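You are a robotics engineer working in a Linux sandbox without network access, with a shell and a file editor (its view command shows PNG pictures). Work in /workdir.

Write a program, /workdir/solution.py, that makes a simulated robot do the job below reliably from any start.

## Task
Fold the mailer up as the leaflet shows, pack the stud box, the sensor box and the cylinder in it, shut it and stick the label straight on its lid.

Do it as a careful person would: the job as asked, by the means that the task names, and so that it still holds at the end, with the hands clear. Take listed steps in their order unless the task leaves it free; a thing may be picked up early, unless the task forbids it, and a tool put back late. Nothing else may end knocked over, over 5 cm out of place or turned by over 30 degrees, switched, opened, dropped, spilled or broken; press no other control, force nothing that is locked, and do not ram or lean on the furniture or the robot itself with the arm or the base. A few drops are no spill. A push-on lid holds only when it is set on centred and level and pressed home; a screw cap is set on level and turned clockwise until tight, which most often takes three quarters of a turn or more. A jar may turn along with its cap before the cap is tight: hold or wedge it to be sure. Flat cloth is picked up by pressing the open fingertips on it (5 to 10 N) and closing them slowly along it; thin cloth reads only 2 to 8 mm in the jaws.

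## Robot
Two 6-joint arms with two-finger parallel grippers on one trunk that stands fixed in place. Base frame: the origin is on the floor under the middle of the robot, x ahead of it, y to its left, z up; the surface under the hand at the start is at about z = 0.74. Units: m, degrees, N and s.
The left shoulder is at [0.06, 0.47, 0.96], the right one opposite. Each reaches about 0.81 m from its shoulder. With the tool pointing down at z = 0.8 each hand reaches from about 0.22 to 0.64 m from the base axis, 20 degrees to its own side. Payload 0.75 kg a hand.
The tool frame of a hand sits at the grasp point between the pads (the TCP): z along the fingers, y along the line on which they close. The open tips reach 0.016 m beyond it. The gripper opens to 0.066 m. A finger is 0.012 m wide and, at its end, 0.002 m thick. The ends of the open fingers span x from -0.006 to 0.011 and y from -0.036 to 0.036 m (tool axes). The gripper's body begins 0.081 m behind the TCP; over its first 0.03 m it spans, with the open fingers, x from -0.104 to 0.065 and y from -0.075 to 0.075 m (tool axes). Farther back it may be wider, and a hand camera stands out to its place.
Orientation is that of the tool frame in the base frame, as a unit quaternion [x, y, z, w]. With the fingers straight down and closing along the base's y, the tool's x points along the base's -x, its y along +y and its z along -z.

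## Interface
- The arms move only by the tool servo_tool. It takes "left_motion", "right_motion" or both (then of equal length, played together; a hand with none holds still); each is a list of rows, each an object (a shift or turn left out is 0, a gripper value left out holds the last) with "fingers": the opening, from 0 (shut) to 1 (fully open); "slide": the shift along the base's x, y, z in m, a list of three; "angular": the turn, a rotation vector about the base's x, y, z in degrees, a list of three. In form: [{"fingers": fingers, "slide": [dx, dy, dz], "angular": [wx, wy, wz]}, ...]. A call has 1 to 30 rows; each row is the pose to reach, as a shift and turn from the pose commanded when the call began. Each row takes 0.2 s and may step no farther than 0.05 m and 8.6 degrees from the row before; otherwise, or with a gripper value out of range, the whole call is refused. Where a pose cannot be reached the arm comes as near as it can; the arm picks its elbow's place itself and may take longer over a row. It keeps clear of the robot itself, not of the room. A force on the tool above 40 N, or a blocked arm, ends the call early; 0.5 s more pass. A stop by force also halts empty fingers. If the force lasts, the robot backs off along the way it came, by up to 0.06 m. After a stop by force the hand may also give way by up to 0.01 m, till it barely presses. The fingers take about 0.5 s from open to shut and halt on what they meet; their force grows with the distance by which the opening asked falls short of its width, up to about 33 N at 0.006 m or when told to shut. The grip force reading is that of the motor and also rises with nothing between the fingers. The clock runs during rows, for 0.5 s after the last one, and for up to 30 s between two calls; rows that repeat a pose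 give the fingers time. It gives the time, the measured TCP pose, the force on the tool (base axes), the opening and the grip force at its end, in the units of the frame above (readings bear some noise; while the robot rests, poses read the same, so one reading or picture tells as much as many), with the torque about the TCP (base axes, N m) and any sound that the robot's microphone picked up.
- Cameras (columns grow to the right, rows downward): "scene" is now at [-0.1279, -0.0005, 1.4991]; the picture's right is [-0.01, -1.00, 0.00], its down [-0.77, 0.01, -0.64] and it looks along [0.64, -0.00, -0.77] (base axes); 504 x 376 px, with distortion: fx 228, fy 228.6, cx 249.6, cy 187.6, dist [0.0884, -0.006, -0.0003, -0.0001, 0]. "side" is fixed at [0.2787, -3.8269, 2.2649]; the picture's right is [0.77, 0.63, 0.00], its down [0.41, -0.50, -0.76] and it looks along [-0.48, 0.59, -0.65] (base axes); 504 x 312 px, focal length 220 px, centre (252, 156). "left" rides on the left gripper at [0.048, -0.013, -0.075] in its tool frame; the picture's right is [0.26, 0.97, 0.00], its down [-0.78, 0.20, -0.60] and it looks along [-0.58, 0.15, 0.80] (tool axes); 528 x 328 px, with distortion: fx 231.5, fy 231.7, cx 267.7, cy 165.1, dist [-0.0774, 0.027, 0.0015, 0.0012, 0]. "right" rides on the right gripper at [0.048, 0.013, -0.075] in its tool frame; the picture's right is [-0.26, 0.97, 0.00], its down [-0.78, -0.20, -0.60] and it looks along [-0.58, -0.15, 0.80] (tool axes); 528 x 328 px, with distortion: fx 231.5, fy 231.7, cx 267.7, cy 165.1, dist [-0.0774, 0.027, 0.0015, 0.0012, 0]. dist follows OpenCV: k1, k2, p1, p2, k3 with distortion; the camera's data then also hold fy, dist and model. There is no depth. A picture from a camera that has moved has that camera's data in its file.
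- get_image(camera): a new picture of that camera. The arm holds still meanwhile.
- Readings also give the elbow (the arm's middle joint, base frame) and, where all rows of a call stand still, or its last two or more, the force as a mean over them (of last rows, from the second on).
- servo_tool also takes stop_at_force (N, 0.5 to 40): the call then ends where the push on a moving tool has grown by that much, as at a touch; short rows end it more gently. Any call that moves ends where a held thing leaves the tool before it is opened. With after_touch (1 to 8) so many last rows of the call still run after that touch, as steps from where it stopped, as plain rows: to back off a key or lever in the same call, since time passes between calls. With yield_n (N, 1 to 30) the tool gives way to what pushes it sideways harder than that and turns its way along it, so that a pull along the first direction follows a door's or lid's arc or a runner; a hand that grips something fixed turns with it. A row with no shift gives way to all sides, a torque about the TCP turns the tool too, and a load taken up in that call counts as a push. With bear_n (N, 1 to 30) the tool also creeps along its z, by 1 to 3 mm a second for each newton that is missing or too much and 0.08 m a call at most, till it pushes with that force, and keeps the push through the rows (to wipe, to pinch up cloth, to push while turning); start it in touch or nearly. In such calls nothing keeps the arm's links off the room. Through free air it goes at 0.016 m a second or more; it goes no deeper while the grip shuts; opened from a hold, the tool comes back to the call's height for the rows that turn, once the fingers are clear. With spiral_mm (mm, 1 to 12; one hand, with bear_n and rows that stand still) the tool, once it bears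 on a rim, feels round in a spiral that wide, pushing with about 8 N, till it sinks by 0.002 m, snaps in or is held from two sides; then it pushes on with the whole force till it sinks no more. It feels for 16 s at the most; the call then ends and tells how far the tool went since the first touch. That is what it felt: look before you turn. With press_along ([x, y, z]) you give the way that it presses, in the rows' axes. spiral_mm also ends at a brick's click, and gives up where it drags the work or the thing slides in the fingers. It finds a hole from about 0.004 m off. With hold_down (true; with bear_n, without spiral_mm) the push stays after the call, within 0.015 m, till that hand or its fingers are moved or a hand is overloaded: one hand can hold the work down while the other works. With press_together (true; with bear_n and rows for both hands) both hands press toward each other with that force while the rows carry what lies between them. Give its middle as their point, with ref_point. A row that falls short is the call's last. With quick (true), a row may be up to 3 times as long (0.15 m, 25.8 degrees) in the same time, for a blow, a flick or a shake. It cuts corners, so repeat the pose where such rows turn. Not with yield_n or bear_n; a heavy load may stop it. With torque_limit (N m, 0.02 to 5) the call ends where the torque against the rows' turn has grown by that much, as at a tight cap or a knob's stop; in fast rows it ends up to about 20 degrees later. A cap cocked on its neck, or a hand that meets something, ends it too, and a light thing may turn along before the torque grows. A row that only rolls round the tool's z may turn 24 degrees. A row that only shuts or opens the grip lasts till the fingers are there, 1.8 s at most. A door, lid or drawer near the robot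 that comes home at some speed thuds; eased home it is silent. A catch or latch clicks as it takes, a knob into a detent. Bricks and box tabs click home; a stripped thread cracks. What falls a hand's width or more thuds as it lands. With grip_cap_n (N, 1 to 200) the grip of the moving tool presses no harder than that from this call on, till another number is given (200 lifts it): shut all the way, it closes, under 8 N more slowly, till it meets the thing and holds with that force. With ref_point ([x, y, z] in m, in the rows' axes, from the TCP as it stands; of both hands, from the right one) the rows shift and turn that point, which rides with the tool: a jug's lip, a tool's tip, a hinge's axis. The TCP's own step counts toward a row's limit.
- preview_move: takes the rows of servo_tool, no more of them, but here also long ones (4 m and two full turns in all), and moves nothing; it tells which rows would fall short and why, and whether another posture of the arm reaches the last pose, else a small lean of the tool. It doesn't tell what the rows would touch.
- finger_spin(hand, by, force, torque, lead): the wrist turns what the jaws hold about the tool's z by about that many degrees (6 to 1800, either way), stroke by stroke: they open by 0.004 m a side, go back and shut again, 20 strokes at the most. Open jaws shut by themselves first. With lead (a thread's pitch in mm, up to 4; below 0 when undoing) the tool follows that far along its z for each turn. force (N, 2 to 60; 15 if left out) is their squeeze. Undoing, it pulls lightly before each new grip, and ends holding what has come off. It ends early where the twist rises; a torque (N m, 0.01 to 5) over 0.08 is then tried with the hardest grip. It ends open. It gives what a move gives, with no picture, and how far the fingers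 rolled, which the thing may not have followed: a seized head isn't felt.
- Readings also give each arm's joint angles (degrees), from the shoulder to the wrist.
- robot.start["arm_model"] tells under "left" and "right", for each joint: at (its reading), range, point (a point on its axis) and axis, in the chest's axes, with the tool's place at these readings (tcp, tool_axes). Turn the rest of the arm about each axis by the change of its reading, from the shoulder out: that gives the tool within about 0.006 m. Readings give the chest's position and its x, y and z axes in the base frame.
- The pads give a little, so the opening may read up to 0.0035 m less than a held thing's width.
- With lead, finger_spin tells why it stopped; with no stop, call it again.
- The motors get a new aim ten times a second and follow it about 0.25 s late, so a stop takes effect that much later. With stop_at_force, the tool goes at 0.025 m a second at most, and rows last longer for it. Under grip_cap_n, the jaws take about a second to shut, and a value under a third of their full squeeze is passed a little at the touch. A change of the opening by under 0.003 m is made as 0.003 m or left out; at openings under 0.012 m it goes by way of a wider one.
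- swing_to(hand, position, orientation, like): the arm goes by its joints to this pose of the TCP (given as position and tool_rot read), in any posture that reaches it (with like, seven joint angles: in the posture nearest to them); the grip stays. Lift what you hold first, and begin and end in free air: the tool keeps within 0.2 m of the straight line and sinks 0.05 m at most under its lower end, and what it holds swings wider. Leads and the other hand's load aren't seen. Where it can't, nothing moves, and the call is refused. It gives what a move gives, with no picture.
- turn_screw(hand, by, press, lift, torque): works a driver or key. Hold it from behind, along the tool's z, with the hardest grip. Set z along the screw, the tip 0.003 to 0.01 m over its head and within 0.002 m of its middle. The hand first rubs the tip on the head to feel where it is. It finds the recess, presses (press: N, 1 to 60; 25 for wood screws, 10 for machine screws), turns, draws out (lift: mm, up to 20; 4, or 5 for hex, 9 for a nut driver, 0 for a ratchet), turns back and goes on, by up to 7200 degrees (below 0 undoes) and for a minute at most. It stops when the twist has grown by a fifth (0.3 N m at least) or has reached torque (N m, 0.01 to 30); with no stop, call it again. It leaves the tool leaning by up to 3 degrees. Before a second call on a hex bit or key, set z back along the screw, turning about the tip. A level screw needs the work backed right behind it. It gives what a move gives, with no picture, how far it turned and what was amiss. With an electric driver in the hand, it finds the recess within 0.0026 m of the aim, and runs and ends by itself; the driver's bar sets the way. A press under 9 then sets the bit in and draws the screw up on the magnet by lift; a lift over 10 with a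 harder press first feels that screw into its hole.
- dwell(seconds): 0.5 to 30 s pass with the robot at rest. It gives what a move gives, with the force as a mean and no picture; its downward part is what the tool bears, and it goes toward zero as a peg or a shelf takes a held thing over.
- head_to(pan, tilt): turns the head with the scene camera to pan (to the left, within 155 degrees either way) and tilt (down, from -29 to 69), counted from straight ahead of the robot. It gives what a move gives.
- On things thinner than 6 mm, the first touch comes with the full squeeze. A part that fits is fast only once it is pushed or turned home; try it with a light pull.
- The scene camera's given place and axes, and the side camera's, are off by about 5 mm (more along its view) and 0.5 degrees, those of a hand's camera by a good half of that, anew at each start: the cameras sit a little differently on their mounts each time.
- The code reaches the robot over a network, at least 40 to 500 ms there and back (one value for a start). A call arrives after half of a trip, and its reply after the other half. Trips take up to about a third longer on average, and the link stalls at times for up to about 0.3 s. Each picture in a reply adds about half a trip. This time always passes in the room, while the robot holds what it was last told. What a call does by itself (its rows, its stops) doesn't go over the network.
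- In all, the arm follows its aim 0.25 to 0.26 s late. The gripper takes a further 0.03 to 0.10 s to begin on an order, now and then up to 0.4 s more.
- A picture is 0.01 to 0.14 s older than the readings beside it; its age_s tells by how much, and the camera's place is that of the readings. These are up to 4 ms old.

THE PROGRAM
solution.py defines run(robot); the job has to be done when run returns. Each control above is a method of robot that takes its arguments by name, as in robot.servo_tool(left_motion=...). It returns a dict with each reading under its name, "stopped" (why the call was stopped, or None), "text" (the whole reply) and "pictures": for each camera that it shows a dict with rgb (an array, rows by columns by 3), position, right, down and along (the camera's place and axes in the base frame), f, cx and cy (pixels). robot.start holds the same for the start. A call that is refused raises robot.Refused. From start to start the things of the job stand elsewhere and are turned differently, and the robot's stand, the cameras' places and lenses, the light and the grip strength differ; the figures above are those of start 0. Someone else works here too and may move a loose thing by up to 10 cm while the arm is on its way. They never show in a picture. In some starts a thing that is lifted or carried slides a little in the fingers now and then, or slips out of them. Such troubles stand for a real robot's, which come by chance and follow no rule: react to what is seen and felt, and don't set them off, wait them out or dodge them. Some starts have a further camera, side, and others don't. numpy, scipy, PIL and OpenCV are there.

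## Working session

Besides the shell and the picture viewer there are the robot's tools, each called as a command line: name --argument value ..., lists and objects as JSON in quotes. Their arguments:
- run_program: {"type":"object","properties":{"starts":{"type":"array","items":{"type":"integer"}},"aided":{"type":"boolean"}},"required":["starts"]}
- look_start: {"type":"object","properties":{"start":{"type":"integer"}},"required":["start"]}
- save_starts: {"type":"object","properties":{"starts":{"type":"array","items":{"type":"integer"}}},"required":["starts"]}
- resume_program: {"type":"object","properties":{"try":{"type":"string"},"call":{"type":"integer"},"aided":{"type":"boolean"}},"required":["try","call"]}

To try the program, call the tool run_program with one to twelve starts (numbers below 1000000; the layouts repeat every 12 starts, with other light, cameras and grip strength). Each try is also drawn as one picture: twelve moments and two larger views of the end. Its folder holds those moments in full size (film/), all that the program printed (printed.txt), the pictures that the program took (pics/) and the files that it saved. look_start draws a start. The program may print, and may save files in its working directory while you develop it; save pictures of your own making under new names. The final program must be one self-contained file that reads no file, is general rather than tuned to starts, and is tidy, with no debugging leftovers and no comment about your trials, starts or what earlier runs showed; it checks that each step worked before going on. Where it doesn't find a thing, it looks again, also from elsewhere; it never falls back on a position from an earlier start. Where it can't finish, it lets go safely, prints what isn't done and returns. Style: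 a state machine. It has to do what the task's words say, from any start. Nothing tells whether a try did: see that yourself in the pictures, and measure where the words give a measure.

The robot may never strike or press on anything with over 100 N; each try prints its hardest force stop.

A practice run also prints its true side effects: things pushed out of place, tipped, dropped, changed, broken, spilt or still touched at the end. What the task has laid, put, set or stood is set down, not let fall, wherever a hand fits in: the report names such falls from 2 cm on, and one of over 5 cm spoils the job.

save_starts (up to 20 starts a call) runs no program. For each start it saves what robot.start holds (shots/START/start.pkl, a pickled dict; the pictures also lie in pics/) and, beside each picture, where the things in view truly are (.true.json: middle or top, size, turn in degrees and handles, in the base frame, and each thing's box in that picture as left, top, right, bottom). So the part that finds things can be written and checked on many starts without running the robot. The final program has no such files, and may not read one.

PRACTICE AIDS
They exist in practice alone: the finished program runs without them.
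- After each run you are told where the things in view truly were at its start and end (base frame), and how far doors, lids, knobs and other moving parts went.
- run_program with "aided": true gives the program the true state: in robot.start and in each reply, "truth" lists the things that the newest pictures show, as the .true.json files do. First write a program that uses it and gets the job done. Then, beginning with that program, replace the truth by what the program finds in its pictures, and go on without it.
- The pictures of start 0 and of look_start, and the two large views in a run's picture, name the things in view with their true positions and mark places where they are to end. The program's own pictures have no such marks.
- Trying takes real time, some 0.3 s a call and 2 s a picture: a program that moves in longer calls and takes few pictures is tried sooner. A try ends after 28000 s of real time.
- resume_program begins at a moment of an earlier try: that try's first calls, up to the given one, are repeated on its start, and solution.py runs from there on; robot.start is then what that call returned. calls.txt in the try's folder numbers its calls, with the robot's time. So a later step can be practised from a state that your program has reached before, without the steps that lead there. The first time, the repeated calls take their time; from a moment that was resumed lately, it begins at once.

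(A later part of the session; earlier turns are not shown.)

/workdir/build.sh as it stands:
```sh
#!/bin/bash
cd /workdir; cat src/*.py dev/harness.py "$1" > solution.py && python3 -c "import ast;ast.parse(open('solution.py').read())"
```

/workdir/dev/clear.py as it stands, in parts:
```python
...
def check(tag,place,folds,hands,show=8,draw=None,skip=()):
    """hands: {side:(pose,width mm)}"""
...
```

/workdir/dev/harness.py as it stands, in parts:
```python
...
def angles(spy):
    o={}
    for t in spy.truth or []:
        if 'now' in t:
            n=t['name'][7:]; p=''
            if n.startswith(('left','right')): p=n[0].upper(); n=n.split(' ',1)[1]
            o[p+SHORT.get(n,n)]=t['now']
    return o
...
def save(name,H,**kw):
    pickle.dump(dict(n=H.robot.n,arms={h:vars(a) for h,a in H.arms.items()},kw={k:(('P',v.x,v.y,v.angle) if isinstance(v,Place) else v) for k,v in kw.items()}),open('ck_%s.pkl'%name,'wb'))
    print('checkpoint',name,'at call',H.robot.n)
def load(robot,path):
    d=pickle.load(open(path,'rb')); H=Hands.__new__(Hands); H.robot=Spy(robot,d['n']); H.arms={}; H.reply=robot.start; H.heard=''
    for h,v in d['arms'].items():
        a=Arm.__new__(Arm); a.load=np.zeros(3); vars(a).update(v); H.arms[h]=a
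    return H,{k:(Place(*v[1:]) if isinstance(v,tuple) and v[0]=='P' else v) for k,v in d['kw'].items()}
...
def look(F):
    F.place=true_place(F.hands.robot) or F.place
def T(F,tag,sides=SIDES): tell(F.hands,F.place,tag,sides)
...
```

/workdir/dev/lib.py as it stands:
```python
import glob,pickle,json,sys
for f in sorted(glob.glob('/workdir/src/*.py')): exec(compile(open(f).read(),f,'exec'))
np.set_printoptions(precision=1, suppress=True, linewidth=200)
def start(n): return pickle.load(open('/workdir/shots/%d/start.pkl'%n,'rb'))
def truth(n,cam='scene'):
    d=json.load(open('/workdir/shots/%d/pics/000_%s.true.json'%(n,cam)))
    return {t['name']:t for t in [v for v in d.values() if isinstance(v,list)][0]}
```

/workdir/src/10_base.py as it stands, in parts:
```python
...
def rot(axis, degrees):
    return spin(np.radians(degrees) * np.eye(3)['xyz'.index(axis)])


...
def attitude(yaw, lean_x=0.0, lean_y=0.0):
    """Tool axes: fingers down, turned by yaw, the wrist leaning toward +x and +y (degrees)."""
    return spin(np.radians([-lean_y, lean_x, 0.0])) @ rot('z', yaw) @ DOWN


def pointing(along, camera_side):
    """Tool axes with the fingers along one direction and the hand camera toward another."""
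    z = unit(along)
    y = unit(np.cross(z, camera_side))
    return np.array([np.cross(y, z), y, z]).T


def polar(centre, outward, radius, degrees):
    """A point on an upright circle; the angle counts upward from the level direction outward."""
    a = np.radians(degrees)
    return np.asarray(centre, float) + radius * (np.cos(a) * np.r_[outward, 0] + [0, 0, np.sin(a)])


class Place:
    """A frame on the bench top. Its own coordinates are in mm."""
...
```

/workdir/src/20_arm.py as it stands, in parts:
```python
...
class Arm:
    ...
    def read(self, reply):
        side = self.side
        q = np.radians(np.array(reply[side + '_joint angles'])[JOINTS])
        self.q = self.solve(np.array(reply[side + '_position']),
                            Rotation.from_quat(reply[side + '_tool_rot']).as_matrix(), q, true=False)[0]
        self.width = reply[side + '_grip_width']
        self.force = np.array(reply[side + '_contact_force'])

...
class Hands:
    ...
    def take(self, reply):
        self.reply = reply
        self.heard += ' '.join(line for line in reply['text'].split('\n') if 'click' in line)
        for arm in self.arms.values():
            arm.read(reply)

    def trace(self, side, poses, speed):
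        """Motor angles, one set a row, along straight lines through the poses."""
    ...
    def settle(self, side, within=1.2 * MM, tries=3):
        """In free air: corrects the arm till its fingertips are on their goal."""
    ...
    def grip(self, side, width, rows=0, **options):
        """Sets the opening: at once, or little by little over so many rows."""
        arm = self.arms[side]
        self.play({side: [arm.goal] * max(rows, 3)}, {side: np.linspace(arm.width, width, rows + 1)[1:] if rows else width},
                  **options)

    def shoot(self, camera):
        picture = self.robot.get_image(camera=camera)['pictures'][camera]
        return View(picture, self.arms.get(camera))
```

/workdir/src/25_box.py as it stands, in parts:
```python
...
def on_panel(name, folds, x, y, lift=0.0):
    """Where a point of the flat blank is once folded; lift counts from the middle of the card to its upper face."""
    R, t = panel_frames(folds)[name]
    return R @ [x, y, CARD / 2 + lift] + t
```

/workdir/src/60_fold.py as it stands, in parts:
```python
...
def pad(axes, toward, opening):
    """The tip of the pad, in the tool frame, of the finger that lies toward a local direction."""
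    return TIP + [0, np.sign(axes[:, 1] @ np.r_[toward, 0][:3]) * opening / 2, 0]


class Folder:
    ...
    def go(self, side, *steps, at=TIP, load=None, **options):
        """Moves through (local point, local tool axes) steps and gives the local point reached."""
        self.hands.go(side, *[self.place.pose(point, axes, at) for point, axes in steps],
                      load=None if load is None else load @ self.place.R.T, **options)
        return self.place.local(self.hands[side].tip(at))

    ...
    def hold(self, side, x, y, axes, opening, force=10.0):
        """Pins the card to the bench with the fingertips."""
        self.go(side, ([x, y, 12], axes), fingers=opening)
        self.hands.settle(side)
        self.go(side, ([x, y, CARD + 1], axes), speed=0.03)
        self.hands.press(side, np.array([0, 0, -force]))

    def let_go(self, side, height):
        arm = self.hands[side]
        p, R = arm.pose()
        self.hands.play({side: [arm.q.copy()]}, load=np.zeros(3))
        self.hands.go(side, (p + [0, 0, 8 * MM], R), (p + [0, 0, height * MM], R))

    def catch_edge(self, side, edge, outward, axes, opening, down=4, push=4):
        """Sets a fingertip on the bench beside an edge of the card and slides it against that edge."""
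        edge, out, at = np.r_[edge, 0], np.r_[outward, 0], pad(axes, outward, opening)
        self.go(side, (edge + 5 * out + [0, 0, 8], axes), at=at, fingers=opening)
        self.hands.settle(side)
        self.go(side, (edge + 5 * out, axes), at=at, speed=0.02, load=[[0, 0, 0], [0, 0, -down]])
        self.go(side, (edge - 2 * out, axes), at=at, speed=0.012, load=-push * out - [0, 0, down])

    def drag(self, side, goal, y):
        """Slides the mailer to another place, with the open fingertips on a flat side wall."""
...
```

```bash
cd /workdir && cat > dev/e11.py <<'E'
def run(robot):
    H,d=load(robot,'/workdir/runs/037_start2/ck_front.pkl'); F=Folder(H,d['P']); Z=np.zeros(3); look(F)
    F.go('left',([-90,-20,130],attitude(-90,-10,15)),([0,200,130],attitude(-90,0,20)),fingers=0)
    F.go('right',([0,-140,40],attitude(90,0,-15)))
    F.drag('right',Place(.37,.03,0),-130); look(F); print(F.place)
    AH=attitude(90,0,-28); F.go('right',([0,-72,30],AH),fingers=.044); F.hold('right',0,-72,AH,.044,10); look(F); T(F,'held')
    f0={'back':72,'front':86}; A=attitude(-90,0,35)
    for end,s in (('back',1),('front',-1)):
        n='left %s ear'%end
        def pt(e,r=38,h=94): return on_panel(n,{**f0,n:e},s*h,95+r,-5)
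        F.go('left',(pt(-30,90)+[0,0,20],A)); F.go('left',(pt(-35),A)); T(F,'at ear',['left'])
        for es in ((-20,0,20,40,60),(75,90,105,120),(130,140,150)):
            F.go('left',*[(pt(e),A) for e in es],speed=.08); T(F,'ear %d'%es[-1],['left'])
        H.take(H.robot.dwell(seconds=3))
        F.go('left',*[(pt(e),A) for e in (130,110,90,70)],(pt(65)+[0,40,25],A)); T(F,'free',[])
    H.shoot('scene'); save('ears',H,P=F.place)
E
./build.sh dev/e11.py
```

```text
(no output)
```

resume_program --try "037_start2" --call 115 --aided true

```text
start 2: the program ran to its end; ended at 297 s after 32 calls; force stops 0; side effects: spares box is still touched; picture: runs/038_start2/film.png
truly, at the start (base frame, m): mailer middle [0.291, 0.009, 0.741], turned -95.0 degrees; stud box middle [0.233, 0.347, 0.749], turned -79.0 degrees; mailer inside top [0.295, 0.008, 0.743], turned -95.0 degrees; sensor box middle [0.373, 0.317, 0.748], turned -90.0 degrees; cylinder middle [0.52, 0.319, 0.748], turned 50.0 degrees; label middle [0.449, -0.286, 0.815], turned -99.0 degrees; mailer back wall middle [0.379, 0.0, 0.741], turned to -0.0 degrees (shut 90.0, open 0.0); mailer right outer wall middle [0.279, -0.121, 0.741], turned to -0.0 degrees (shut 90.0, open 0.0); mailer front wall middle [0.204, 0.017, 0.741], turned to 0.0 degrees (shut 90.0, open 0.0); mailer right back ear middle [0.366, -0.119, 0.741], turned to 0.0 degrees (shut 90.0, open 0.0); mailer right wall top middle [0.276, -0.155, 0.741], turned to 0.0 degrees (shut 90.0, open 0.0); mailer right inner wall middle [0.272, -0.189, 0.741], turned to 0.0 degrees (shut 90.0, open 0.0); mailer left outer wall middle [0.303, 0.138, 0.741], turned to -0.0 degrees (shut 90.0, open 0.0); mailer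 lid middle [0.465, -0.008, 0.741], turned to -0.0 degrees (shut 90.0, open 0.0); mailer left back ear middle [0.389, 0.12, 0.741], turned to 0.0 degrees (shut 90.0, open 0.0); mailer left front ear middle [0.216, 0.136, 0.741], turned to -0.0 degrees (shut 90.0, open 0.0)
truly, at the end (base frame, m): mailer middle [0.405, 0.012, 0.741], turned -104.0 degrees; stud box middle [0.233, 0.347, 0.749], turned -79.0 degrees; mailer inside top [0.409, 0.011, 0.743], turned -104.0 degrees; sensor box middle [0.373, 0.317, 0.748], turned -90.0 degrees; cylinder middle [0.52, 0.319, 0.748], turned 50.0 degrees; label middle [0.449, -0.286, 0.815], turned -99.0 degrees; mailer right outer wall middle [0.373, -0.114, 0.742], turned to 0.6 degrees (shut 90.0, open 0.0); mailer left front ear middle [0.385, 0.14, 0.772], turned to 15.5 degrees (shut 90.0, open 0.0); mailer right front ear middle [0.314, -0.088, 0.771], turned to -12.2 degrees (shut 90.0, open 0.0); mailer right back ear middle [0.446, -0.121, 0.768], turned to -10.9 degrees (shut 90.0, open 0.0); mailer front wall middle [0.349, 0.026, 0.773], turned to 86.8 degrees (shut 90.0, open 0.0); mailer back wall middle [0.471, -0.005, 0.771], turned to 68.5 degrees (shut 90.0, open 0.0); mailer right wall top middle [0.365, -0.148, 0.742], turned to 0.3 degrees (shut 90.0, open 0.0); mailer left wall top middle [0.446, 0.172, 0.742], turned to 0.8 degrees (shut 90.0, open 0.0); mailer left inner wall middle [0.455, 0.205, 0.743], turned to 0.7 degrees (shut 90.0, open 0.0); mailer left outer wall middle [0.438, 0.138, 0.742], turned to 0.1 degrees (shut 90.0, open 0.0)
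truly, parts that move: mailer back wall turns from 90 (shut) to 0 (open) degrees: -0 at the start, -0 to 86.4 on the way, 68.5 at the end; mailer right outer wall turns from 90 (shut) to 0 (open) degrees: -0 at the start, -0 to 1.4 on the way, 0.6 at the end; mailer front wall turns from 90 (shut) to 0 (open) degrees: 0 at the start, 0 to 149.5 on the way, 86.8 at the end; mailer right back ear turns from 90 (shut) to 0 (open) degrees: 0 at the start, -13.4 to 0 on the way, -10.9 at the end; mailer right wall top turns from 90 (shut) to 0 (open) degrees: 0 at the start, 0 to 0.4 on the way, 0.3 at the end; mailer right inner wall turns from 90 (shut) to 0 (open) degrees: 0 at the start, -0.1 to 0 on the way, -0.1 at the end; mailer left outer wall turns from 90 (shut) to 0 (open) degrees: -0 at the start, -3.5 to 0.8 on the way, 0.1 at the end; mailer lid turns from 90 (shut) to 0 (open) degrees: -0 at the start, -49.1 to -0 on the way, -49.1 at the end
(0.3840, 0.0240, -5.0)
132 held m(0,0,1,a0,t0) B=71 F=86 Rbe=-13 Rfe=-12 lid=-49 | l(7,198,134)e(-2,3,4)f(1,-1,-1)w0 r(-1,-73,6)e(0,1,2)f(-3,-3,15)w44
134 at ear m(1,0,1,a0,t0) B=69 F=86 Lbe=-13 Rbe=-13 Rfe=-12 | l(94,126,30)e(2,3,1)f(2,2,2)w0
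135 ear 60 m(1,0,1,a0,t0) B=86 F=86 Lbe=44 Rbe=-13 Rfe=-12 | l(40,122,45)e(1,3,-1)f(7,-1,-4)w0
136 ear 120 m(1,0,1,a0,t0) B=68 F=86 Lbe=115 Lfe=-12 Rbe=-13 Rfe=-12 | l(34,83,48)e(-1,3,-0)f(-5,4,1)w0
137 ear 150 m(1,0,1,a0,t0) B=67 F=86 Lbe=141 Rbe=-13 Rfe=-12 lid=-49 | l(44,67,44)e(-1,3,-1)f(-6,3,1)w0
139 free m(1,1,1,a0,t0) B=67 F=86 Lbe=82 Rbe=-13 Rfe=-12 | 
141 at ear m(1,1,1,a0,t0) B=67 F=86 Lfe=-12 Rbe=-13 Rfe=-12 | l(-84,124,38)e(1,1,0)f(-3,2,2)w0
142 ear 60 m(6,-0,3,a-1,t1) B=68 F=98 Lbe=82 Lfe=32 Lo=-3 Lt=2 Rbe=-12 Rfe=-12 | l(-30,124,39)e(-2,6,-2)f(-7,11,6)w0
143 ear 120 m(22,-8,3,a-9,t1) B=68 F=99 Lbe=82 Lfe=34 Lo=-4 Lt=2 Rbe=-11 Rfe=-12 | l(-18,96,38)e(6,16,-3)f(-3,17,5)w0
144 ear 150 m(23,-12,2,a-10,t1) B=68 F=98 Lbe=82 Lfe=19 Lo=-2 Rbe=-11 Rfe=-12 | l(-21,85,38)e(15,20,-3)f(5,19,3)w0
146 free m(21,-12,1,a-9,t0) B=68 F=87 Lfe=16 Rbe=-11 Rfe=-12 | 
checkpoint ears at call 147
```

```bash
cd /workdir && grep -n "" runs/038_start2/calls.txt | sed -n '130,133p' | cut -c1-150; cat > dev/e11.py <<'E'
def run(robot):
    H,d=load(robot,'/workdir/runs/037_start2/ck_front.pkl'); F=Folder(H,d['P']); Z=np.zeros(3); look(F)
    F.go('left',([-90,-20,130],attitude(-90,-10,15)),([0,200,130],attitude(-90,0,20)),fingers=0)
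    F.go('right',([0,-140,40],attitude(90,0,-15)))
    F.drag('right',Place(.37,.03,0),-130); look(F); print(F.place)
    AH=attitude(90,0,-28); F.go('right',([0,-72,30],AH),fingers=.044); F.hold('right',0,-72,AH,.044,10); look(F); T(F,'held')
    save('held',H,P=F.place)
    for end,s,w0,w1 in (('back',1,71,(78,84)),('front',-1,86,(76,82))):
        n='left %s ear'%end
        def pt(e,r=40,h=90):
            return on_panel(n,{end:np.interp(e,[-20,50,120],[w0,*w1]),n:e},s*h,95+r,-5),attitude(-90,np.interp(e,[0,60,150],[-12*(s<0),0,-8*s]),35)
        F.go('left',(pt(-30,90)[0]+[0,0,20],pt(-30)[1]),pt(-35)); T(F,'at ear',['left'])
        for es in ((-20,0,20,40,60),(75,90,105,120),(130,140,152)):
            F.go('left',*[pt(e) for e in es],speed=.08); T(F,'ear %d'%es[-1],['left'])
        H.take(H.robot.dwell(seconds=3))
        F.go('left',*[pt(e) for e in (130,110,90,70)],(pt(65)[0]+[0,40,25],pt(65)[1])); T(F,'free',[])
    H.shoot('scene'); save('ears',H,P=F.place)
    look(F); out=np.array([0,1.]); A=attitude(0,0,11); w=.042; at=pad(A,out,w); C=[0,165,1.5]
    F.go('left',([0,230,50],A),at=at,fingers=w)
    F.catch_edge('left',[0,230],out,A,w); T(F,'caught',['left'])
    for bs in (range(5,31,5),range(35,71,5)):
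        F.go('left',*[(polar(C,out,63,b),A) for b in bs],at=at,load=[polar(Z,out,-3,b)+polar(Z,out,3,b+90) for b in bs],speed=.08); T(F,'lifted',['left'])
    F.go('left',(polar(C,out,64,50),A),(polar(C,out,85,45),A),at=at,load=[Z,Z,Z]); T(F,'off',[]); look(F)
    save('lifted',H,P=F.place)
E
./build.sh dev/e11.py
```

```text
130:130 257.8 s servo_tool
131:131 259.4 s servo_tool
132:132 261.3 s servo_tool
133:133 263.7 s servo_tool
```

resume_program --try "037_start2" --call 115 --aided true

```text
start 2: the program ran to its end; ended at 315 s after 40 calls; force stops 0; side effects: spares box is still touched; picture: runs/039_start2/film.png
truly, at the start (base frame, m): mailer middle [0.291, 0.009, 0.741], turned -95.0 degrees; stud box middle [0.233, 0.347, 0.749], turned -79.0 degrees; mailer inside top [0.295, 0.008, 0.743], turned -95.0 degrees; sensor box middle [0.373, 0.317, 0.748], turned -90.0 degrees; cylinder middle [0.52, 0.319, 0.748], turned 50.0 degrees; label middle [0.449, -0.286, 0.815], turned -99.0 degrees; mailer back wall middle [0.379, 0.0, 0.741], turned to -0.0 degrees (shut 90.0, open 0.0); mailer right outer wall middle [0.279, -0.121, 0.741], turned to -0.0 degrees (shut 90.0, open 0.0); mailer front wall middle [0.204, 0.017, 0.741], turned to 0.0 degrees (shut 90.0, open 0.0); mailer right back ear middle [0.366, -0.119, 0.741], turned to 0.0 degrees (shut 90.0, open 0.0); mailer right wall top middle [0.276, -0.155, 0.741], turned to 0.0 degrees (shut 90.0, open 0.0); mailer right inner wall middle [0.272, -0.189, 0.741], turned to 0.0 degrees (shut 90.0, open 0.0); mailer left outer wall middle [0.303, 0.138, 0.741], turned to -0.0 degrees (shut 90.0, open 0.0); mailer lid middle [0.465, -0.008, 0.741], turned to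 -0.0 degrees (shut 90.0, open 0.0); mailer left back ear middle [0.389, 0.12, 0.741], turned to 0.0 degrees (shut 90.0, open 0.0); mailer left front ear middle [0.216, 0.136, 0.741], turned to -0.0 degrees (shut 90.0, open 0.0)
truly, at the end (base frame, m): mailer middle [0.383, 0.026, 0.741], turned -94.0 degrees; stud box middle [0.233, 0.347, 0.749], turned -79.0 degrees; mailer inside top [0.387, 0.026, 0.743], turned -94.0 degrees; sensor box middle [0.373, 0.316, 0.748], turned -90.0 degrees; cylinder middle [0.52, 0.319, 0.748], turned 50.0 degrees; label middle [0.449, -0.286, 0.815], turned -99.0 degrees; mailer right outer wall middle [0.373, -0.103, 0.741], turned to 0.0 degrees (shut 90.0, open 0.0); mailer left inner wall middle [0.398, 0.221, 0.758], turned to 6.7 degrees (shut 90.0, open 0.0); mailer right back ear middle [0.446, -0.098, 0.767], turned to -13.2 degrees (shut 90.0, open 0.0); mailer right front ear middle [0.304, -0.087, 0.769], turned to -12.2 degrees (shut 90.0, open 0.0); mailer left wall top middle [0.395, 0.19, 0.743], turned to 20.7 degrees (shut 90.0, open 0.0); mailer right wall top middle [0.37, -0.138, 0.742], turned to 0.2 degrees (shut 90.0, open 0.0); mailer back wall middle [0.451, 0.021, 0.771], turned to 67.7 degrees (shut 90.0, open 0.0); mailer front wall middle [0.319, 0.031, 0.772], turned to 75.6 degrees (shut 90.0, open 0.0); mailer left outer wall middle [0.393, 0.156, 0.742], turned to 0.0 degrees (shut 90.0, open 0.0); mailer left back ear middle [0.435, 0.122, 0.779], turned to 80.1 degrees (shut 90.0, open 0.0)
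truly, parts that move: mailer back wall turns from 90 (shut) to 0 (open) degrees: -0 at the start, -0 to 86.2 on the way, 67.7 at the end; mailer right outer wall turns from 90 (shut) to 0 (open) degrees: -0 at the start, -0 to 0.3 on the way, 0 at the end; mailer front wall turns from 90 (shut) to 0 (open) degrees: 0 at the start, 0 to 91.5 on the way, 75.6 at the end; mailer right back ear turns from 90 (shut) to 0 (open) degrees: 0 at the start, -13.3 to 0 on the way, -13.2 at the end; mailer right wall top turns from 90 (shut) to 0 (open) degrees: 0 at the start, 0 to 0.2 on the way, 0.2 at the end; mailer right inner wall turns from 90 (shut) to 0 (open) degrees: 0 at the start, -0.1 to 0 on the way, -0.1 at the end; mailer left outer wall turns from 90 (shut) to 0 (open) degrees: -0 at the start, -0 to 4 on the way, 0 at the end; mailer lid turns from 90 (shut) to 0 (open) degrees: -0 at the start, -49.1 to -0 on the way, -49.1 at the end
(0.3830, 0.0270, -4.0)
134 held m(0,0,1,a0,t0) B=71 F=86 Rbe=-13 Rfe=-12 lid=-49 | l(12,197,135)e(-2,3,5)f(2,-1,-1)w0 r(1,-71,6)e(1,1,2)f(3,3,11)w44
checkpoint held at call 134
135 at ear m(0,0,1,a0,t0) B=71 F=86 Lbe=-13 Rbe=-13 Rfe=-12 | l(93,126,24)e(0,1,-0)f(1,-0,2)w0
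136 ear 60 m(0,0,1,a0,t0) B=86 F=86 Lbe=51 Rbe=-13 Rfe=-12 | l(33,122,39)e(1,3,-2)f(6,-1,-3)w0
137 ear 120 m(0,0,1,a0,t0) B=72 F=86 Lbe=114 Lfe=-12 Rbe=-13 Rfe=-12 | l(22,81,39)e(-1,2,0)f(-5,3,2)w0
138 ear 152 m(0,0,1,a0,t0) B=68 F=86 Lbe=138 Lfe=-12 Rbe=-13 Rfe=-12 | l(35,64,37)e(-2,2,-0)f(-4,3,2)w0
140 free m(0,0,1,a0,t0) B=68 F=86 Lbe=80 Lfe=-12 Rbe=-13 Rfe=-12 | 
141 at ear m(0,0,1,a0,t0) B=68 F=86 Lfe=-12 Rbe=-13 Rfe=-12 | l(-87,127,33)e(-1,2,-0)f(-2,3,2)w0
142 ear 60 m(0,0,1,a0,t0) B=68 F=92 Lbe=80 Lfe=47 Rbe=-13 Rfe=-12 | l(-36,122,40)e(-3,3,-1)f(-5,3,2)w0
143 ear 120 m(0,0,1,a0,t0) B=68 F=79 Lbe=80 Lfe=115 Rbe=-13 Rfe=-12 | l(-26,82,40)e(-1,3,0)f(-5,3,1)w0
144 ear 152 m(0,0,1,a0,t0) B=68 F=76 Lbe=80 Lfe=144 Rbe=-13 Rfe=-12 | l(-39,63,38)e(-1,1,0)f(-4,4,0)w0
146 free m(0,0,1,a0,t0) B=68 F=76 Lbe=80 Lfe=83 Rbe=-13 Rfe=-12 | 
checkpoint ears at call 147
152 caught m(0,0,1,a0,t0) B=68 F=76 Lbe=80 Lfe=83 Rbe=-13 Rfe=-12 | l(1,209,4)e(1,2,-0)f(-4,9,8)w43
153 lifted m(0,-1,1,a0,t0) B=68 F=76 Lbe=80 Lfe=83 Li=11 Lo=4 Lt=11 Rbe=-13 Rfe=-12 | l(0,200,37)e(0,1,-0)f(-2,6,-2)w43
154 lifted m(0,-1,1,a0,t0) B=68 F=76 Lbe=80 Lfe=83 Li=22 Lt=49 Rbe=-13 Rfe=-12 | l(0,163,68)e(0,-3,3)f(-5,7,6)w42
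155 off m(0,-1,1,a0,t0) B=68 F=76 Lbe=80 Li=7 Lt=21 Rbe=-13 Rfe=-12 | 
checkpoint lifted at call 155
```

```bash
cd /workdir
cat > dev/e12.py <<'E'
def run(robot):
    H,d=load(robot,'/workdir/runs/039_start2/ck_lifted.pkl'); F=Folder(H,d['P']); Z=np.zeros(3); look(F); out=np.array([0,1.])
    A=attitude(0,0,45); C=[0,98.2,1.5]
    F.go('left',([0,245,60],A),([0,245,12],A),fingers=0); T(F,'low',['left'])
    for y in (200,170,150):
        F.go('left',([0,y,12],A),speed=.08); T(F,'wedge',['left'])
    for bs in ((20,30,40),(50,60),(70,80),(88,)):
        F.go('left',*[(polar(C,out,45,b-3),A) for b in bs],speed=.08); T(F,'outer',['left'])
    H.shoot('scene')
    F.go('left',*[(polar(C,out,45,b),A) for b in (70,55,40)],([0,190,30],A),([0,220,60],attitude(0,0,60))); T(F,'free',['left'])
    save('outer',H,P=F.place)
E
./build.sh dev/e12.py
```

```text
(no output)
```

resume_program --try "039_start2" --call 155 --aided true

```text
start 2: the program ran to its end; ended at 333 s after 10 calls; force stops 0; side effects: spares box is still touched; picture: runs/040_start2/film.png
truly, at the start (base frame, m): mailer middle [0.291, 0.009, 0.741], turned -95.0 degrees; stud box middle [0.233, 0.347, 0.749], turned -79.0 degrees; mailer inside top [0.295, 0.008, 0.743], turned -95.0 degrees; sensor box middle [0.373, 0.317, 0.748], turned -90.0 degrees; cylinder middle [0.52, 0.319, 0.748], turned 50.0 degrees; label middle [0.449, -0.286, 0.815], turned -99.0 degrees; mailer back wall middle [0.379, 0.0, 0.741], turned to -0.0 degrees (shut 90.0, open 0.0); mailer right outer wall middle [0.279, -0.121, 0.741], turned to -0.0 degrees (shut 90.0, open 0.0); mailer front wall middle [0.204, 0.017, 0.741], turned to 0.0 degrees (shut 90.0, open 0.0); mailer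 right back ear middle [0.366, -0.119, 0.741], turned to 0.0 degrees (shut 90.0, open 0.0); mailer right wall top middle [0.276, -0.155, 0.741], turned to 0.0 degrees (shut 90.0, open 0.0); mailer right inner wall middle [0.272, -0.189, 0.741], turned to 0.0 degrees (shut 90.0, open 0.0); mailer left outer wall middle [0.303, 0.138, 0.741], turned to -0.0 degrees (shut 90.0, open 0.0); mailer lid middle [0.465, -0.008, 0.741], turned to -0.0 degrees (shut 90.0, open 0.0); mailer left back ear middle [0.389, 0.12, 0.741], turned to 0.0 degrees (shut 90.0, open 0.0); mailer left front ear middle [0.216, 0.136, 0.741], turned to -0.0 degrees (shut 90.0, open 0.0)
truly, at the end (base frame, m): mailer middle [0.388, 0.02, 0.741], turned -97.0 degrees; stud box middle [0.233, 0.347, 0.749], turned -79.0 degrees; mailer inside top [0.392, 0.02, 0.743], turned -97.0 degrees; sensor box middle [0.373, 0.316, 0.748], turned -90.0 degrees; cylinder middle [0.52, 0.319, 0.748], turned 50.0 degrees; label middle [0.449, -0.286, 0.815], turned -99.0 degrees; mailer right outer wall middle [0.373, -0.109, 0.742], turned to 0.0 degrees (shut 90.0, open 0.0); mailer right back ear middle [0.447, -0.107, 0.767], turned to -13.0 degrees (shut 90.0, open 0.0); mailer left inner wall middle [0.407, 0.175, 0.819], turned to 8.1 degrees (shut 90.0, open 0.0); mailer right front ear middle [0.305, -0.09, 0.769], turned to -12.2 degrees (shut 90.0, open 0.0); mailer right wall top middle [0.369, -0.144, 0.742], turned to 0.2 degrees (shut 90.0, open 0.0); mailer left wall top middle [0.406, 0.166, 0.786], turned to 25.5 degrees (shut 90.0, open 0.0); mailer back wall middle [0.456, 0.012, 0.771], turned to 68.0 degrees (shut 90.0, open 0.0); mailer front wall middle [0.325, 0.028, 0.772], turned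 to 75.6 degrees (shut 90.0, open 0.0); mailer left outer wall middle [0.403, 0.141, 0.762], turned to 41.4 degrees (shut 90.0, open 0.0); mailer right inner wall middle [0.365, -0.178, 0.742], turned to -0.1 degrees (shut 90.0, open 0.0)
truly, parts that move: mailer back wall turns from 90 (shut) to 0 (open) degrees: -0 at the start, -0 to 86.2 on the way, 68 at the end; mailer right outer wall turns from 90 (shut) to 0 (open) degrees: -0 at the start, -0 to 0.3 on the way, 0 at the end; mailer front wall turns from 90 (shut) to 0 (open) degrees: 0 at the start, 0 to 91.5 on the way, 75.6 at the end; mailer right back ear turns from 90 (shut) to 0 (open) degrees: 0 at the start, -13.3 to 0 on the way, -13 at the end; mailer right wall top turns from 90 (shut) to 0 (open) degrees: 0 at the start, 0 to 0.2 on the way, 0.2 at the end; mailer right inner wall turns from 90 (shut) to 0 (open) degrees: 0 at the start, -0.1 to 0 on the way, -0.1 at the end; mailer left outer wall turns from 90 (shut) to 0 (open) degrees: -0 at the start, -0 to 83.2 on the way, 41.4 at the end; mailer lid turns from 90 (shut) to 0 (open) degrees: -0 at the start, -49.1 to -0 on the way, -49.1 at the end
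156 low m(0,0,1,a0,t0) B=68 F=76 Li=7 Lt=21 Rbe=-13 Rfe=-12 | l(1,245,12)e(1,-0,-0)f(-4,0,2)w0
157 wedge m(0,0,1,a0,t0) B=68 F=76 Lbe=80 Lfe=83 Li=11 Lo=2 Lt=29 Rbe=-13 Rfe=-12 | l(1,201,12)e(1,1,0)f(-5,3,3)w0
158 wedge m(1,0,1,a-1,t0) B=68 F=76 Lbe=80 Lfe=83 Li=15 Lo=8 Lt=40 Rbe=-13 Rfe=-12 | l(0,170,11)e(0,0,-1)f(-4,3,3)w0
159 wedge m(2,-1,1,a-2,t0) B=68 F=76 Lbe=80 Lfe=83 Li=12 Lo=7 Lt=51 Rbe=-13 Rfe=-12 | l(4,162,9)e(4,12,-3)f(-5,16,5)w0
160 outer m(5,-5,1,a-2,t0) B=68 F=76 Lbe=80 Lfe=83 Li=8 Lo=27 Lt=44 Rbe=-13 Rfe=-12 | l(10,150,28)e(10,16,-1)f(-3,19,5)w0
161 outer m(5,-6,1,a-3,t0) B=68 F=76 Lbe=80 Lfe=83 Li=8 Lo=55 Lt=26 Rbe=-13 Rfe=-12 | l(12,129,51)e(12,6,11)f(-4,12,11)w0
162 outer m(5,-6,1,a-3,t0) B=68 F=76 Lbe=83 Lfe=85 Li=8 Lo=76 Lt=26 Rbe=-13 Rfe=-12 | l(10,108,60)e(11,-1,15)f(-0,5,8)w0
163 outer m(5,-6,1,a-3,t0) B=68 F=76 Lbe=86 Lfe=87 Li=8 Lo=83 Lt=26 Rbe=-13 Rfe=-12 | l(10,101,62)e(10,-1,16)f(-2,5,15)w0
165 free m(5,-6,1,a-3,t0) B=68 F=76 Li=8 Lo=41 Rbe=-13 Rfe=-12 | l(0,220,60)e(0,0,0)f(2,-1,1)w0
checkpoint outer at call 165
```

```bash
cd /workdir && cat > dev/e12.py <<'E'
def run(robot):
    H,d=load(robot,'/workdir/runs/039_start2/ck_lifted.pkl'); F=Folder(H,d['P']); Z=np.zeros(3); look(F); out=np.array([0,1.])
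    def inner(o,psi,d): return on_panel('left inner',{'left outer':o,'left top':min(psi*.7,90),'left inner':psi-min(psi*.7,90)},0,168.1+d,-2)
    def free(o,psi,d,w,lam):
        A=attitude(0,0,lam); return (inner(o,psi,d)+A[:,1]*w/2,A),w/1000
    def locked(psi,d):
        I=inner(90,psi,d); O=np.array([0,100.2,min(36,I[2])]); v=O-I
        return ((I+O)/2,attitude(0,0,np.degrees(np.arctan2(-v[2],v[1])))),np.linalg.norm(v)/1000
    def play(steps,n=3):
        plan=[];ws=[]; a=H['left']; g=a.goal.copy(); w0=play.w
        for pose,w in steps:
            rows=H.trace('left',[F.place.pose(*pose)],.06); a.goal=rows[-1]
            plan+=rows; ws+=list(np.linspace(w0,w,len(rows)+1)[1:]); w0=w
        a.goal=g; play.w=w0; H.play({'left':plan},{'left':ws})
    play.w=0
    A=attitude(0,0,50)
    F.go('left',([0,245,60],A),([0,240,18],A),fingers=0); T(F,'low',['left'])
    for st in ([(0,60,28,0,50)],[(15,60,28,0,50),(30,60,28,0,52)],[(45,60,28,10,55),(60,60,28,35,55)],[(75,60,28,55,55),(88,62,28,60,55)]):
        play([free(*s) for s in st]); T(F,'%s'%(st[-1],),['left'])
    H.shoot('scene'); save('up',H,P=F.place)
    for st in ([(70,29),(80,30),(90,31)],[(105,32),(120,34)],[(135,36),(150,38)],[(160,38),(170,38)],[(180,38)]):
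        play([locked(*s) for s in st]); T(F,'%s'%(st[-1],),['left'])
    H.grip('left',0); T(F,'pinch',['left']); H.shoot('scene'); H.shoot('left'); H.shoot('right')
    H.grip('left',.03); T(F,'open',['left'])
    save('rolled',H,P=F.place)
E
./build.sh dev/e12.py
```

```text
(no output)
```

resume_program --try "039_start2" --call 155 --aided true

```text
start 2: the program ran to its end; ended at 344 s after 16 calls; force stops 0; side effects: spares box is still touched; spares box left side is still touched; spares box left inner is still touched; picture: runs/041_start2/film.png
truly, at the start (base frame, m): mailer middle [0.291, 0.009, 0.741], turned -95.0 degrees; stud box middle [0.233, 0.347, 0.749], turned -79.0 degrees; mailer inside top [0.295, 0.008, 0.743], turned -95.0 degrees; sensor box middle [0.373, 0.317, 0.748], turned -90.0 degrees; cylinder middle [0.52, 0.319, 0.748], turned 50.0 degrees; label middle [0.449, -0.286, 0.815], turned -99.0 degrees; mailer back wall middle [0.379, 0.0, 0.741], turned to -0.0 degrees (shut 90.0, open 0.0); mailer right outer wall middle [0.279, -0.121, 0.741], turned to -0.0 degrees (shut 90.0, open 0.0); mailer front wall middle [0.204, 0.017, 0.741], turned to 0.0 degrees (shut 90.0, open 0.0); mailer right back ear middle [0.366, -0.119, 0.741], turned to 0.0 degrees (shut 90.0, open 0.0); mailer right wall top middle [0.276, -0.155, 0.741], turned to 0.0 degrees (shut 90.0, open 0.0); mailer right inner wall middle [0.272, -0.189, 0.741], turned to 0.0 degrees (shut 90.0, open 0.0); mailer left outer wall middle [0.303, 0.138, 0.741], turned to -0.0 degrees (shut 90.0, open 0.0); mailer lid middle [0.465, -0.008, 0.741], turned to -0.0 degrees (shut 90.0, open 0.0); mailer left back ear middle [0.389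, 0.12, 0.741], turned to 0.0 degrees (shut 90.0, open 0.0); mailer left front ear middle [0.216, 0.136, 0.741], turned to -0.0 degrees (shut 90.0, open 0.0)
truly, at the end (base frame, m): mailer middle [0.383, 0.026, 0.741], turned -95.0 degrees; stud box middle [0.233, 0.347, 0.749], turned -79.0 degrees; mailer inside top [0.387, 0.026, 0.743], turned -95.0 degrees; sensor box middle [0.373, 0.316, 0.748], turned -90.0 degrees; cylinder middle [0.52, 0.319, 0.748], turned 50.0 degrees; label middle [0.449, -0.286, 0.815], turned -99.0 degrees; mailer left wall top middle [0.391, 0.124, 0.808], turned to 28.3 degrees (shut 90.0, open 0.0); mailer left inner wall middle [0.389, 0.1, 0.789], turned to 105.4 degrees (shut 90.0, open 0.0); mailer left outer wall middle [0.391, 0.125, 0.773], turned to 89.0 degrees (shut 90.0, open 0.0); mailer left back ear middle [0.435, 0.118, 0.779], turned to 89.1 degrees (shut 90.0, open 0.0); mailer left front ear middle [0.351, 0.124, 0.777], turned to 89.2 degrees (shut 90.0, open 0.0); mailer right outer wall middle [0.372, -0.103, 0.742], turned to 0.0 degrees (shut 90.0, open 0.0); mailer right back ear middle [0.446, -0.098, 0.767], turned to -12.9 degrees (shut 90.0, open 0.0); mailer right front ear middle [0.305, -0.087, 0.769], turned to -12.2 degrees (shut 90.0, open 0.0); mailer right wall top middle [0.37, -0.138, 0.742], turned to 0.2 degrees (shut 90.0, open 0.0); mailer back wall middle [0.451, 0.021, 0.771], turned to 67.2 degrees (shut 90.0, open 0.0)
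truly, parts that move: mailer back wall turns from 90 (shut) to 0 (open) degrees: -0 at the start, -0 to 68.2 on the way, 67.2 at the end; mailer right outer wall turns from 90 (shut) to 0 (open) degrees: -0 at the start, -0 to 0.1 on the way, 0 at the end; mailer front wall turns from 90 (shut) to 0 (open) degrees: 0 at the start, 0 to 75.6 on the way, 75.6 at the end; mailer right back ear turns from 90 (shut) to 0 (open) degrees: 0 at the start, -13.2 to 0 on the way, -12.9 at the end; mailer right wall top turns from 90 (shut) to 0 (open) degrees: 0 at the start, 0 to 0.2 on the way, 0.2 at the end; mailer right inner wall turns from 90 (shut) to 0 (open) degrees: 0 at the start, -0.1 to 0 on the way, -0.1 at the end; mailer left outer wall turns from 90 (shut) to 0 (open) degrees: -0 at the start, -0 to 94 on the way, 89 at the end; mailer lid turns from 90 (shut) to 0 (open) degrees: -0 at the start, -0 to -0 on the way, -0 at the end
156 low m(0,0,1,a0,t0) B=68 F=76 Li=7 Lt=21 Rbe=-13 Rfe=-12 | l(-0,239,18)e(-0,-1,-0)f(-4,1,2)w0
157 (0, 60, 28, 0, 50) m(0,0,1,a0,t0) B=68 F=76 Lbe=80 Li=14 Lo=7 Lt=37 Rbe=-13 Rfe=-12 | l(1,182,28)e(1,0,-1)f(-2,2,-2)w0
158 (30, 60, 28, 0, 52) m(0,0,1,a0,t0) B=68 Lbe=80 Lfe=83 Li=14 Lo=33 Lt=37 Rbe=-13 Rfe=-12 | l(1,158,65)e(1,1,-3)f(-0,2,-3)w0
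159 (60, 60, 28, 35, 55) m(0,0,1,a0,t0) B=68 Lbe=80 Lfe=83 Li=13 Lo=64 Lt=36 Rbe=-13 Rfe=-12 | l(1,126,74)e(1,-0,0)f(-3,2,2)w35
160 (88, 62, 28, 60, 55) m(0,0,1,a0,t0) B=68 Lbe=87 Lfe=88 Li=17 Lo=84 Lt=46 Rbe=-13 Rfe=-12 | l(1,89,63)e(1,-1,2)f(-3,2,3)w60
checkpoint up at call 161
162 (90, 31) m(0,0,1,a0,t0) B=68 Lbe=102 Lfe=99 Li=23 Lo=91 Lt=58 Rbe=-13 Rfe=-12 | l(1,79,56)e(1,-1,3)f(-1,3,0)w52
163 (120, 34) m(0,0,1,a0,t0) B=68 Lbe=105 Lfe=107 Li=68 Lo=94 Lt=45 Rbe=-13 Rfe=-12 | l(2,78,48)e(2,-2,5)f(-4,3,5)w41
164 (150, 38) m(0,0,1,a0,t0) B=68 Lbe=98 Lfe=100 Li=100 Lo=92 Lt=31 Rbe=-13 Rfe=-12 | l(3,80,47)e(3,-5,14)f(-7,7,19)w30
165 (170, 38) m(0,0,1,a-1,t0) B=68 Lbe=89 Lfe=89 Li=109 Lo=89 Lt=27 Rbe=-13 Rfe=-12 | l(3,84,47)e(3,-7,20)f(-3,1,18)w27
166 (180, 38) m(0,0,1,a-1,t0) B=68 Lbe=89 Lfe=89 Li=110 Lo=89 Lt=26 Rbe=-13 Rfe=-12 | l(3,84,47)e(3,-10,21)f(-1,-5,13)w27
167 pinch m(0,0,1,a-1,t0) B=67 Lbe=89 Lfe=89 Li=110 Lo=89 Lt=26 Rbe=-13 Rfe=-12 | l(3,84,47)e(3,-10,21)f(-0,-4,13)w27
171 open m(0,0,1,a-1,t0) B=67 Lbe=89 Lfe=89 Li=106 Lo=89 Lt=28 Rbe=-13 Rfe=-12 | l(4,84,47)e(4,-11,20)f(1,-5,5)w31
checkpoint rolled at call 171
```

```bash
cd /workdir
cat > dev/e8.py <<'E'
def run(robot):
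    H,d=load(robot,'/workdir/runs/027_start2/ck_pinched.pkl'); F=Folder(H,d['P']); A0=attitude(90,-12,-22); Z=np.zeros(3)
    def pin(phi,r,psi,steep=65):
        return polar([56.5,86,1.5],[1,0],r,phi),rot('y',-psi)@rot('z',-steep)@pointing([0,-1,0],[-1,0,0])
    def grasp(b,l,twist=0,x=204,y=86):
        return on_panel('lid',{'back':b,'lid':l},x,y),pin(0,0,b+l-twist)[1]
    F.go('left',*[pin(*a) for a in ((62,148,72),(66,155,55),(70,155,45),(74,151,40),(82,140,42))],speed=.08); T(F,'pin',['left'])
    F.go('left',grasp(110,-60,10),grasp(128,-68,5),grasp(138,-72,0),speed=.08); T(F,'crank')
    F.let_go('right',15); F.go('right',([-30,-110,70],A0)); T(F,'holder off'); look(F)
    for t in (0,30,60,120):
        F.go('left',grasp(138,-72),speed=.08)
        F.go('left',grasp(148,-78),speed=.08,load=np.array([0,0,-10.]))
        for k in range(t//30): H.take(H.robot.dwell(seconds=30))
        T(F,'peak %d'%t,['left']); print(time.time()%10000)
        F.go('left',grasp(138,-72),speed=.08,load=Z); 
        F.go('left',grasp(120,-60),grasp(100,-48),speed=.08); H.grip('left',.04); F.go('left',grasp(92,-44)); T(F,'free',['left']); look(F)
        a=angles(H.robot)
        if 'B' in a and 'lid' in a: F.go('left',grasp(a['B'],a['lid']))
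        H.grip('left',0)
E
./build.sh dev/e8.py; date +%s | cut -c7-
```

```text
8690
```

resume_program --try "027_start2" --call 49 --aided true

```text
start 2: the program ran to its end; ended at 394 s after 42 calls; force stops 0; side effects: spares box lid is still touched; spares box left dust is still touched; picture: runs/042_start2/film.png
truly, at the start (base frame, m): mailer middle [0.291, 0.009, 0.741], turned -95.0 degrees; stud box middle [0.233, 0.347, 0.749], turned -79.0 degrees; mailer inside top [0.295, 0.008, 0.743], turned -95.0 degrees; sensor box middle [0.373, 0.317, 0.748], turned -90.0 degrees; cylinder middle [0.52, 0.319, 0.748], turned 50.0 degrees; label middle [0.449, -0.286, 0.815], turned -99.0 degrees; mailer back wall middle [0.379, 0.0, 0.741], turned to -0.0 degrees (shut 90.0, open 0.0); mailer right outer wall middle [0.279, -0.121, 0.741], turned to -0.0 degrees (shut 90.0, open 0.0); mailer front wall middle [0.204, 0.017, 0.741], turned to 0.0 degrees (shut 90.0, open 0.0); mailer right back ear middle [0.366, -0.119, 0.741], turned to 0.0 degrees (shut 90.0, open 0.0); mailer right wall top middle [0.276, -0.155, 0.741], turned to 0.0 degrees (shut 90.0, open 0.0); mailer right inner wall middle [0.272, -0.189, 0.741], turned to 0.0 degrees (shut 90.0, open 0.0); mailer left outer wall middle [0.303, 0.138, 0.741], turned to -0.0 degrees (shut 90.0, open 0.0); mailer lid middle [0.465, -0.008, 0.741], turned to -0.0 degrees (shut 90.0, open 0.0); mailer left back ear middle [0.389, 0.12, 0.741], turned to 0.0 degrees (shut 90.0, open 0.0); mailer left front ear middle [0.216, 0.136, 0.741], turned to -0.0 degrees (shut 90.0, open 0.0)
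truly, at the end (base frame, m): mailer middle [0.292, -0.004, 0.742], turned -76.0 degrees; stud box middle [0.233, 0.347, 0.749], turned -79.0 degrees; mailer inside top [0.296, -0.003, 0.743], turned -76.0 degrees; sensor box middle [0.373, 0.317, 0.748], turned -90.0 degrees; cylinder middle [0.52, 0.319, 0.748], turned 50.0 degrees; label middle [0.449, -0.286, 0.815], turned -99.0 degrees; mailer left lid wing middle [0.379, 0.131, 0.836], turned to -0.2 degrees (shut 90.0, open 0.0); mailer tuck flap middle [0.469, 0.04, 0.886], turned to 0.0 degrees (shut 90.0, open 0.0); mailer lid middle [0.405, 0.024, 0.836], turned to -37.2 degrees (shut 90.0, open 0.0); mailer right outer wall middle [0.323, -0.13, 0.742], turned to 0.0 degrees (shut 90.0, open 0.0); mailer right back ear middle [0.384, -0.105, 0.77], turned to -1.0 degrees (shut 90.0, open 0.0); mailer right front ear middle [0.237, -0.141, 0.742], turned to 0.4 degrees (shut 90.0, open 0.0); mailer right wall top middle [0.332, -0.164, 0.742], turned to 0.2 degrees (shut 90.0, open 0.0); mailer left back ear middle [0.326, 0.128, 0.77], turned to -1.0 degrees (shut 90.0, open 0.0); mailer back wall middle [0.355, 0.012, 0.772], turned to 74.6 degrees (shut 90.0, open 0.0); mailer front wall middle [0.207, -0.025, 0.742], turned to 0.5 degrees (shut 90.0, open 0.0)
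truly, parts that move: mailer back wall turns from 90 (shut) to 0 (open) degrees: -0 at the start, -0 to 137.8 on the way, 74.6 at the end; mailer right outer wall turns from 90 (shut) to 0 (open) degrees: -0 at the start, -0.3 to 0.3 on the way, 0 at the end; mailer front wall turns from 90 (shut) to 0 (open) degrees: 0 at the start, 0 to 0.7 on the way, 0.5 at the end; mailer right back ear turns from 90 (shut) to 0 (open) degrees: 0 at the start, -4.8 to 0 on the way, -1 at the end; mailer right wall top turns from 90 (shut) to 0 (open) degrees: 0 at the start, 0 to 0.3 on the way, 0.2 at the end; mailer right inner wall turns from 90 (shut) to 0 (open) degrees: 0 at the start, 0 to 0 on the way, -0 at the end; mailer left outer wall turns from 90 (shut) to 0 (open) degrees: -0 at the start, -0 to -0 on the way, 0 at the end; mailer lid turns from 90 (shut) to 0 (open) degrees: -0 at the start, -73.1 to 71 on the way, -37.2 at the end
50 pin m(0,1,1,a1,t0) B=102 Lw=5 lid=-44 | l(83,92,137)e(7,6,-3)f(13,-3,-1)w5
51 crank m(0,1,1,a1,t0) B=126 lid=-62 | l(54,91,129)e(10,5,8)f(11,1,8)w2 r(-16,50,7)e(-1,9,16)f(-5,-2,16)w0
54 holder off m(-0,-4,1,a1,t0) Lw=-2 lid=-62 | l(47,86,129)e(3,0,9)f(4,-0,6)w2 r(-30,-111,69)e(0,-1,-1)f(2,4,-2)w0
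56 peak 0 m(-1,-3,1,a1,t0) Lbe=-3 Rbe=-3 lid=-69 | l(35,86,123)e(3,0,9)f(5,-1,13)w2
8750.910855770111
60 free m(-3,-3,1,a1,t0) lid=-35 | l(109,89,123)e(-1,3,-4)f(-6,4,0)w40
64 peak 30 m(-15,-7,2,a4,t0) B=128 Lw=-5 lid=-62 | l(26,87,120)e(-6,0,5)f(-1,-1,7)w2
8848.666944265366
68 free m(-7,-7,1,a3,t0) lid=-32 | l(111,88,125)e(-0,2,-2)f(-7,4,0)w40
73 peak 60 m(-9,-8,3,a5,t1) B=136 Lbe=-2 Lw=-7 Rbe=-2 lid=-71 | l(27,86,119)e(-5,-0,5)f(-1,-1,8)w3
8999.93477678299
77 free m(-6,-8,1,a4,t0) B=74 lid=-36 | l(110,89,124)e(-0,3,-3)f(-6,5,1)w40
85 peak 120 m(-10,-3,2,a3,t0) B=138 Lbe=-5 Lw=-4 Rbe=-5 lid=-72 | l(28,87,119)e(-4,1,5)f(-2,-0,10)w3
9291.249036073685
89 free m(-8,-3,1,a2,t0) B=77 Lw=-2 lid=-39 | l(109,88,124)e(-2,2,-4)f(-5,4,-0)w40
```

```bash
cd /workdir
cat > dev/c5.py <<'E'
exec(open('/workdir/dev/clear.py').read())
P=Place(.38,.03,0); D=[]
for b in (70,90):
  for lam in (45,55):
    f={'back':b,'lid':-45,'front':85,'right back ear':-13,'right front ear':-12}
    for y,w in ((-78,3),(-78,30),(-110,30)):
        A=rot('y',90-b)@attitude(90,0,-lam)
        pt=on_panel('back',f,56.5+16,-78)+(-78-y)/np.sin(np.radians(lam))*-A[:,2]
        check('b%d lam%d y%d w%d'%(b,lam,y,w),P,f,{'right':(P.pose(pt,A),w)},draw=D if w==3 and b==90 else None,skip=('r:back','r:right back'))
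cv2.imwrite('/workdir/pics/m.png',np.vstack(D))
E
python3 dev/c5.py
```

```text
b70 lam45 y-78 w3 | R q=[32, 54, 75, 60, 57, -87], f+/lid 4, f+/Rwing 3, f-/lid 4, f-/Rwing -13, rail/Rwing -12
b70 lam45 y-78 w30 | R q=[32, 54, 75, 60, 57, -87], f-/lid 7, f-/Rwing -7, rail/Rwing -12
b70 lam45 y-110 w30 | R q=[28, 49, 78, 58, 60, -87], f-tip/Rwing 5, f-/Rwing -9
b70 lam55 y-78 w3 | R q=[30, 54, 81, 75, 57, -101], f+/Rwing 5, f-/Rwing -8, rail/Rwing -3, cam/table 16
b70 lam55 y-78 w30 | R q=[30, 54, 81, 75, 57, -101], f-/Rwing -7, rail/Rwing -3, cam/table 16
b70 lam55 y-110 w30 | R q=[26, 50, 84, 73, 59, -102], f-/Rwing 1
b90 lam45 y-78 w3 | R q=[36, 46, 91, 71, 37, -111], f+/lid 4, f+/Rwing 3, f-/lid 4, f-/Rwing -13, rail/Rwing -12
b90 lam45 y-78 w30 | R q=[36, 46, 91, 71, 37, -111], f-/lid 7, f-/Rwing -7, rail/Rwing -12
b90 lam45 y-110 w30 | R q=[32, 39, 97, 69, 40, -111], f-tip/Rwing 5, f-/Rwing -9
b90 lam55 y-78 w3 | R q=[33, 48, 94, 89, 43, -130], f+/Rwing 5, f-/Rwing -8, rail/Rwing -3, cam/table 18
b90 lam55 y-78 w30 | R q=[33, 48, 94, 89, 43, -130], f-/Rwing -7, rail/Rwing -3, cam/table 18
b90 lam55 y-110 w30 | R q=[30, 43, 99, 87, 45, -131], f-/Rwing 1
```

```bash
cd /workdir && python3 - <<'E'
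s=open('dev/e12.py').read()
s=s.replace("    def inner(o,","""    F.let_go('right',40); F.go('right',([0,-150,70],attitude(90,0,-45)),fingers=.03); look(F)
    def wall(b,back=0):
        A=rot('y',90-b)@attitude(90,0,-54); return on_panel('back',{'back':b},56.5+14,-80)-back*A[:,2],A
    F.go('right',wall(72,100),wall(72,50)); H.settle('right'); F.go('right',wall(70),speed=.06); T(F,'straddle')
    H.grip('right',0,rows=4); T(F,'pinched'); F.go('right',wall(80),wall(90),speed=.04); T(F,'upright'); H.shoot('scene'); look(F)
    save('wall',H,P=F.place)
    def inner(o,""").replace("H.shoot('scene'); H.shoot('left'); H.shoot('right')","H.shoot('scene')").replace("T(F,'%s'%(st[-1],),['left'])\n    H.grip","T(F,'%s'%(st[-1],))\n    H.grip")
open('dev/e12.py','w').write(s)
E
./build.sh dev/e12.py
```

```text
(no output)
```

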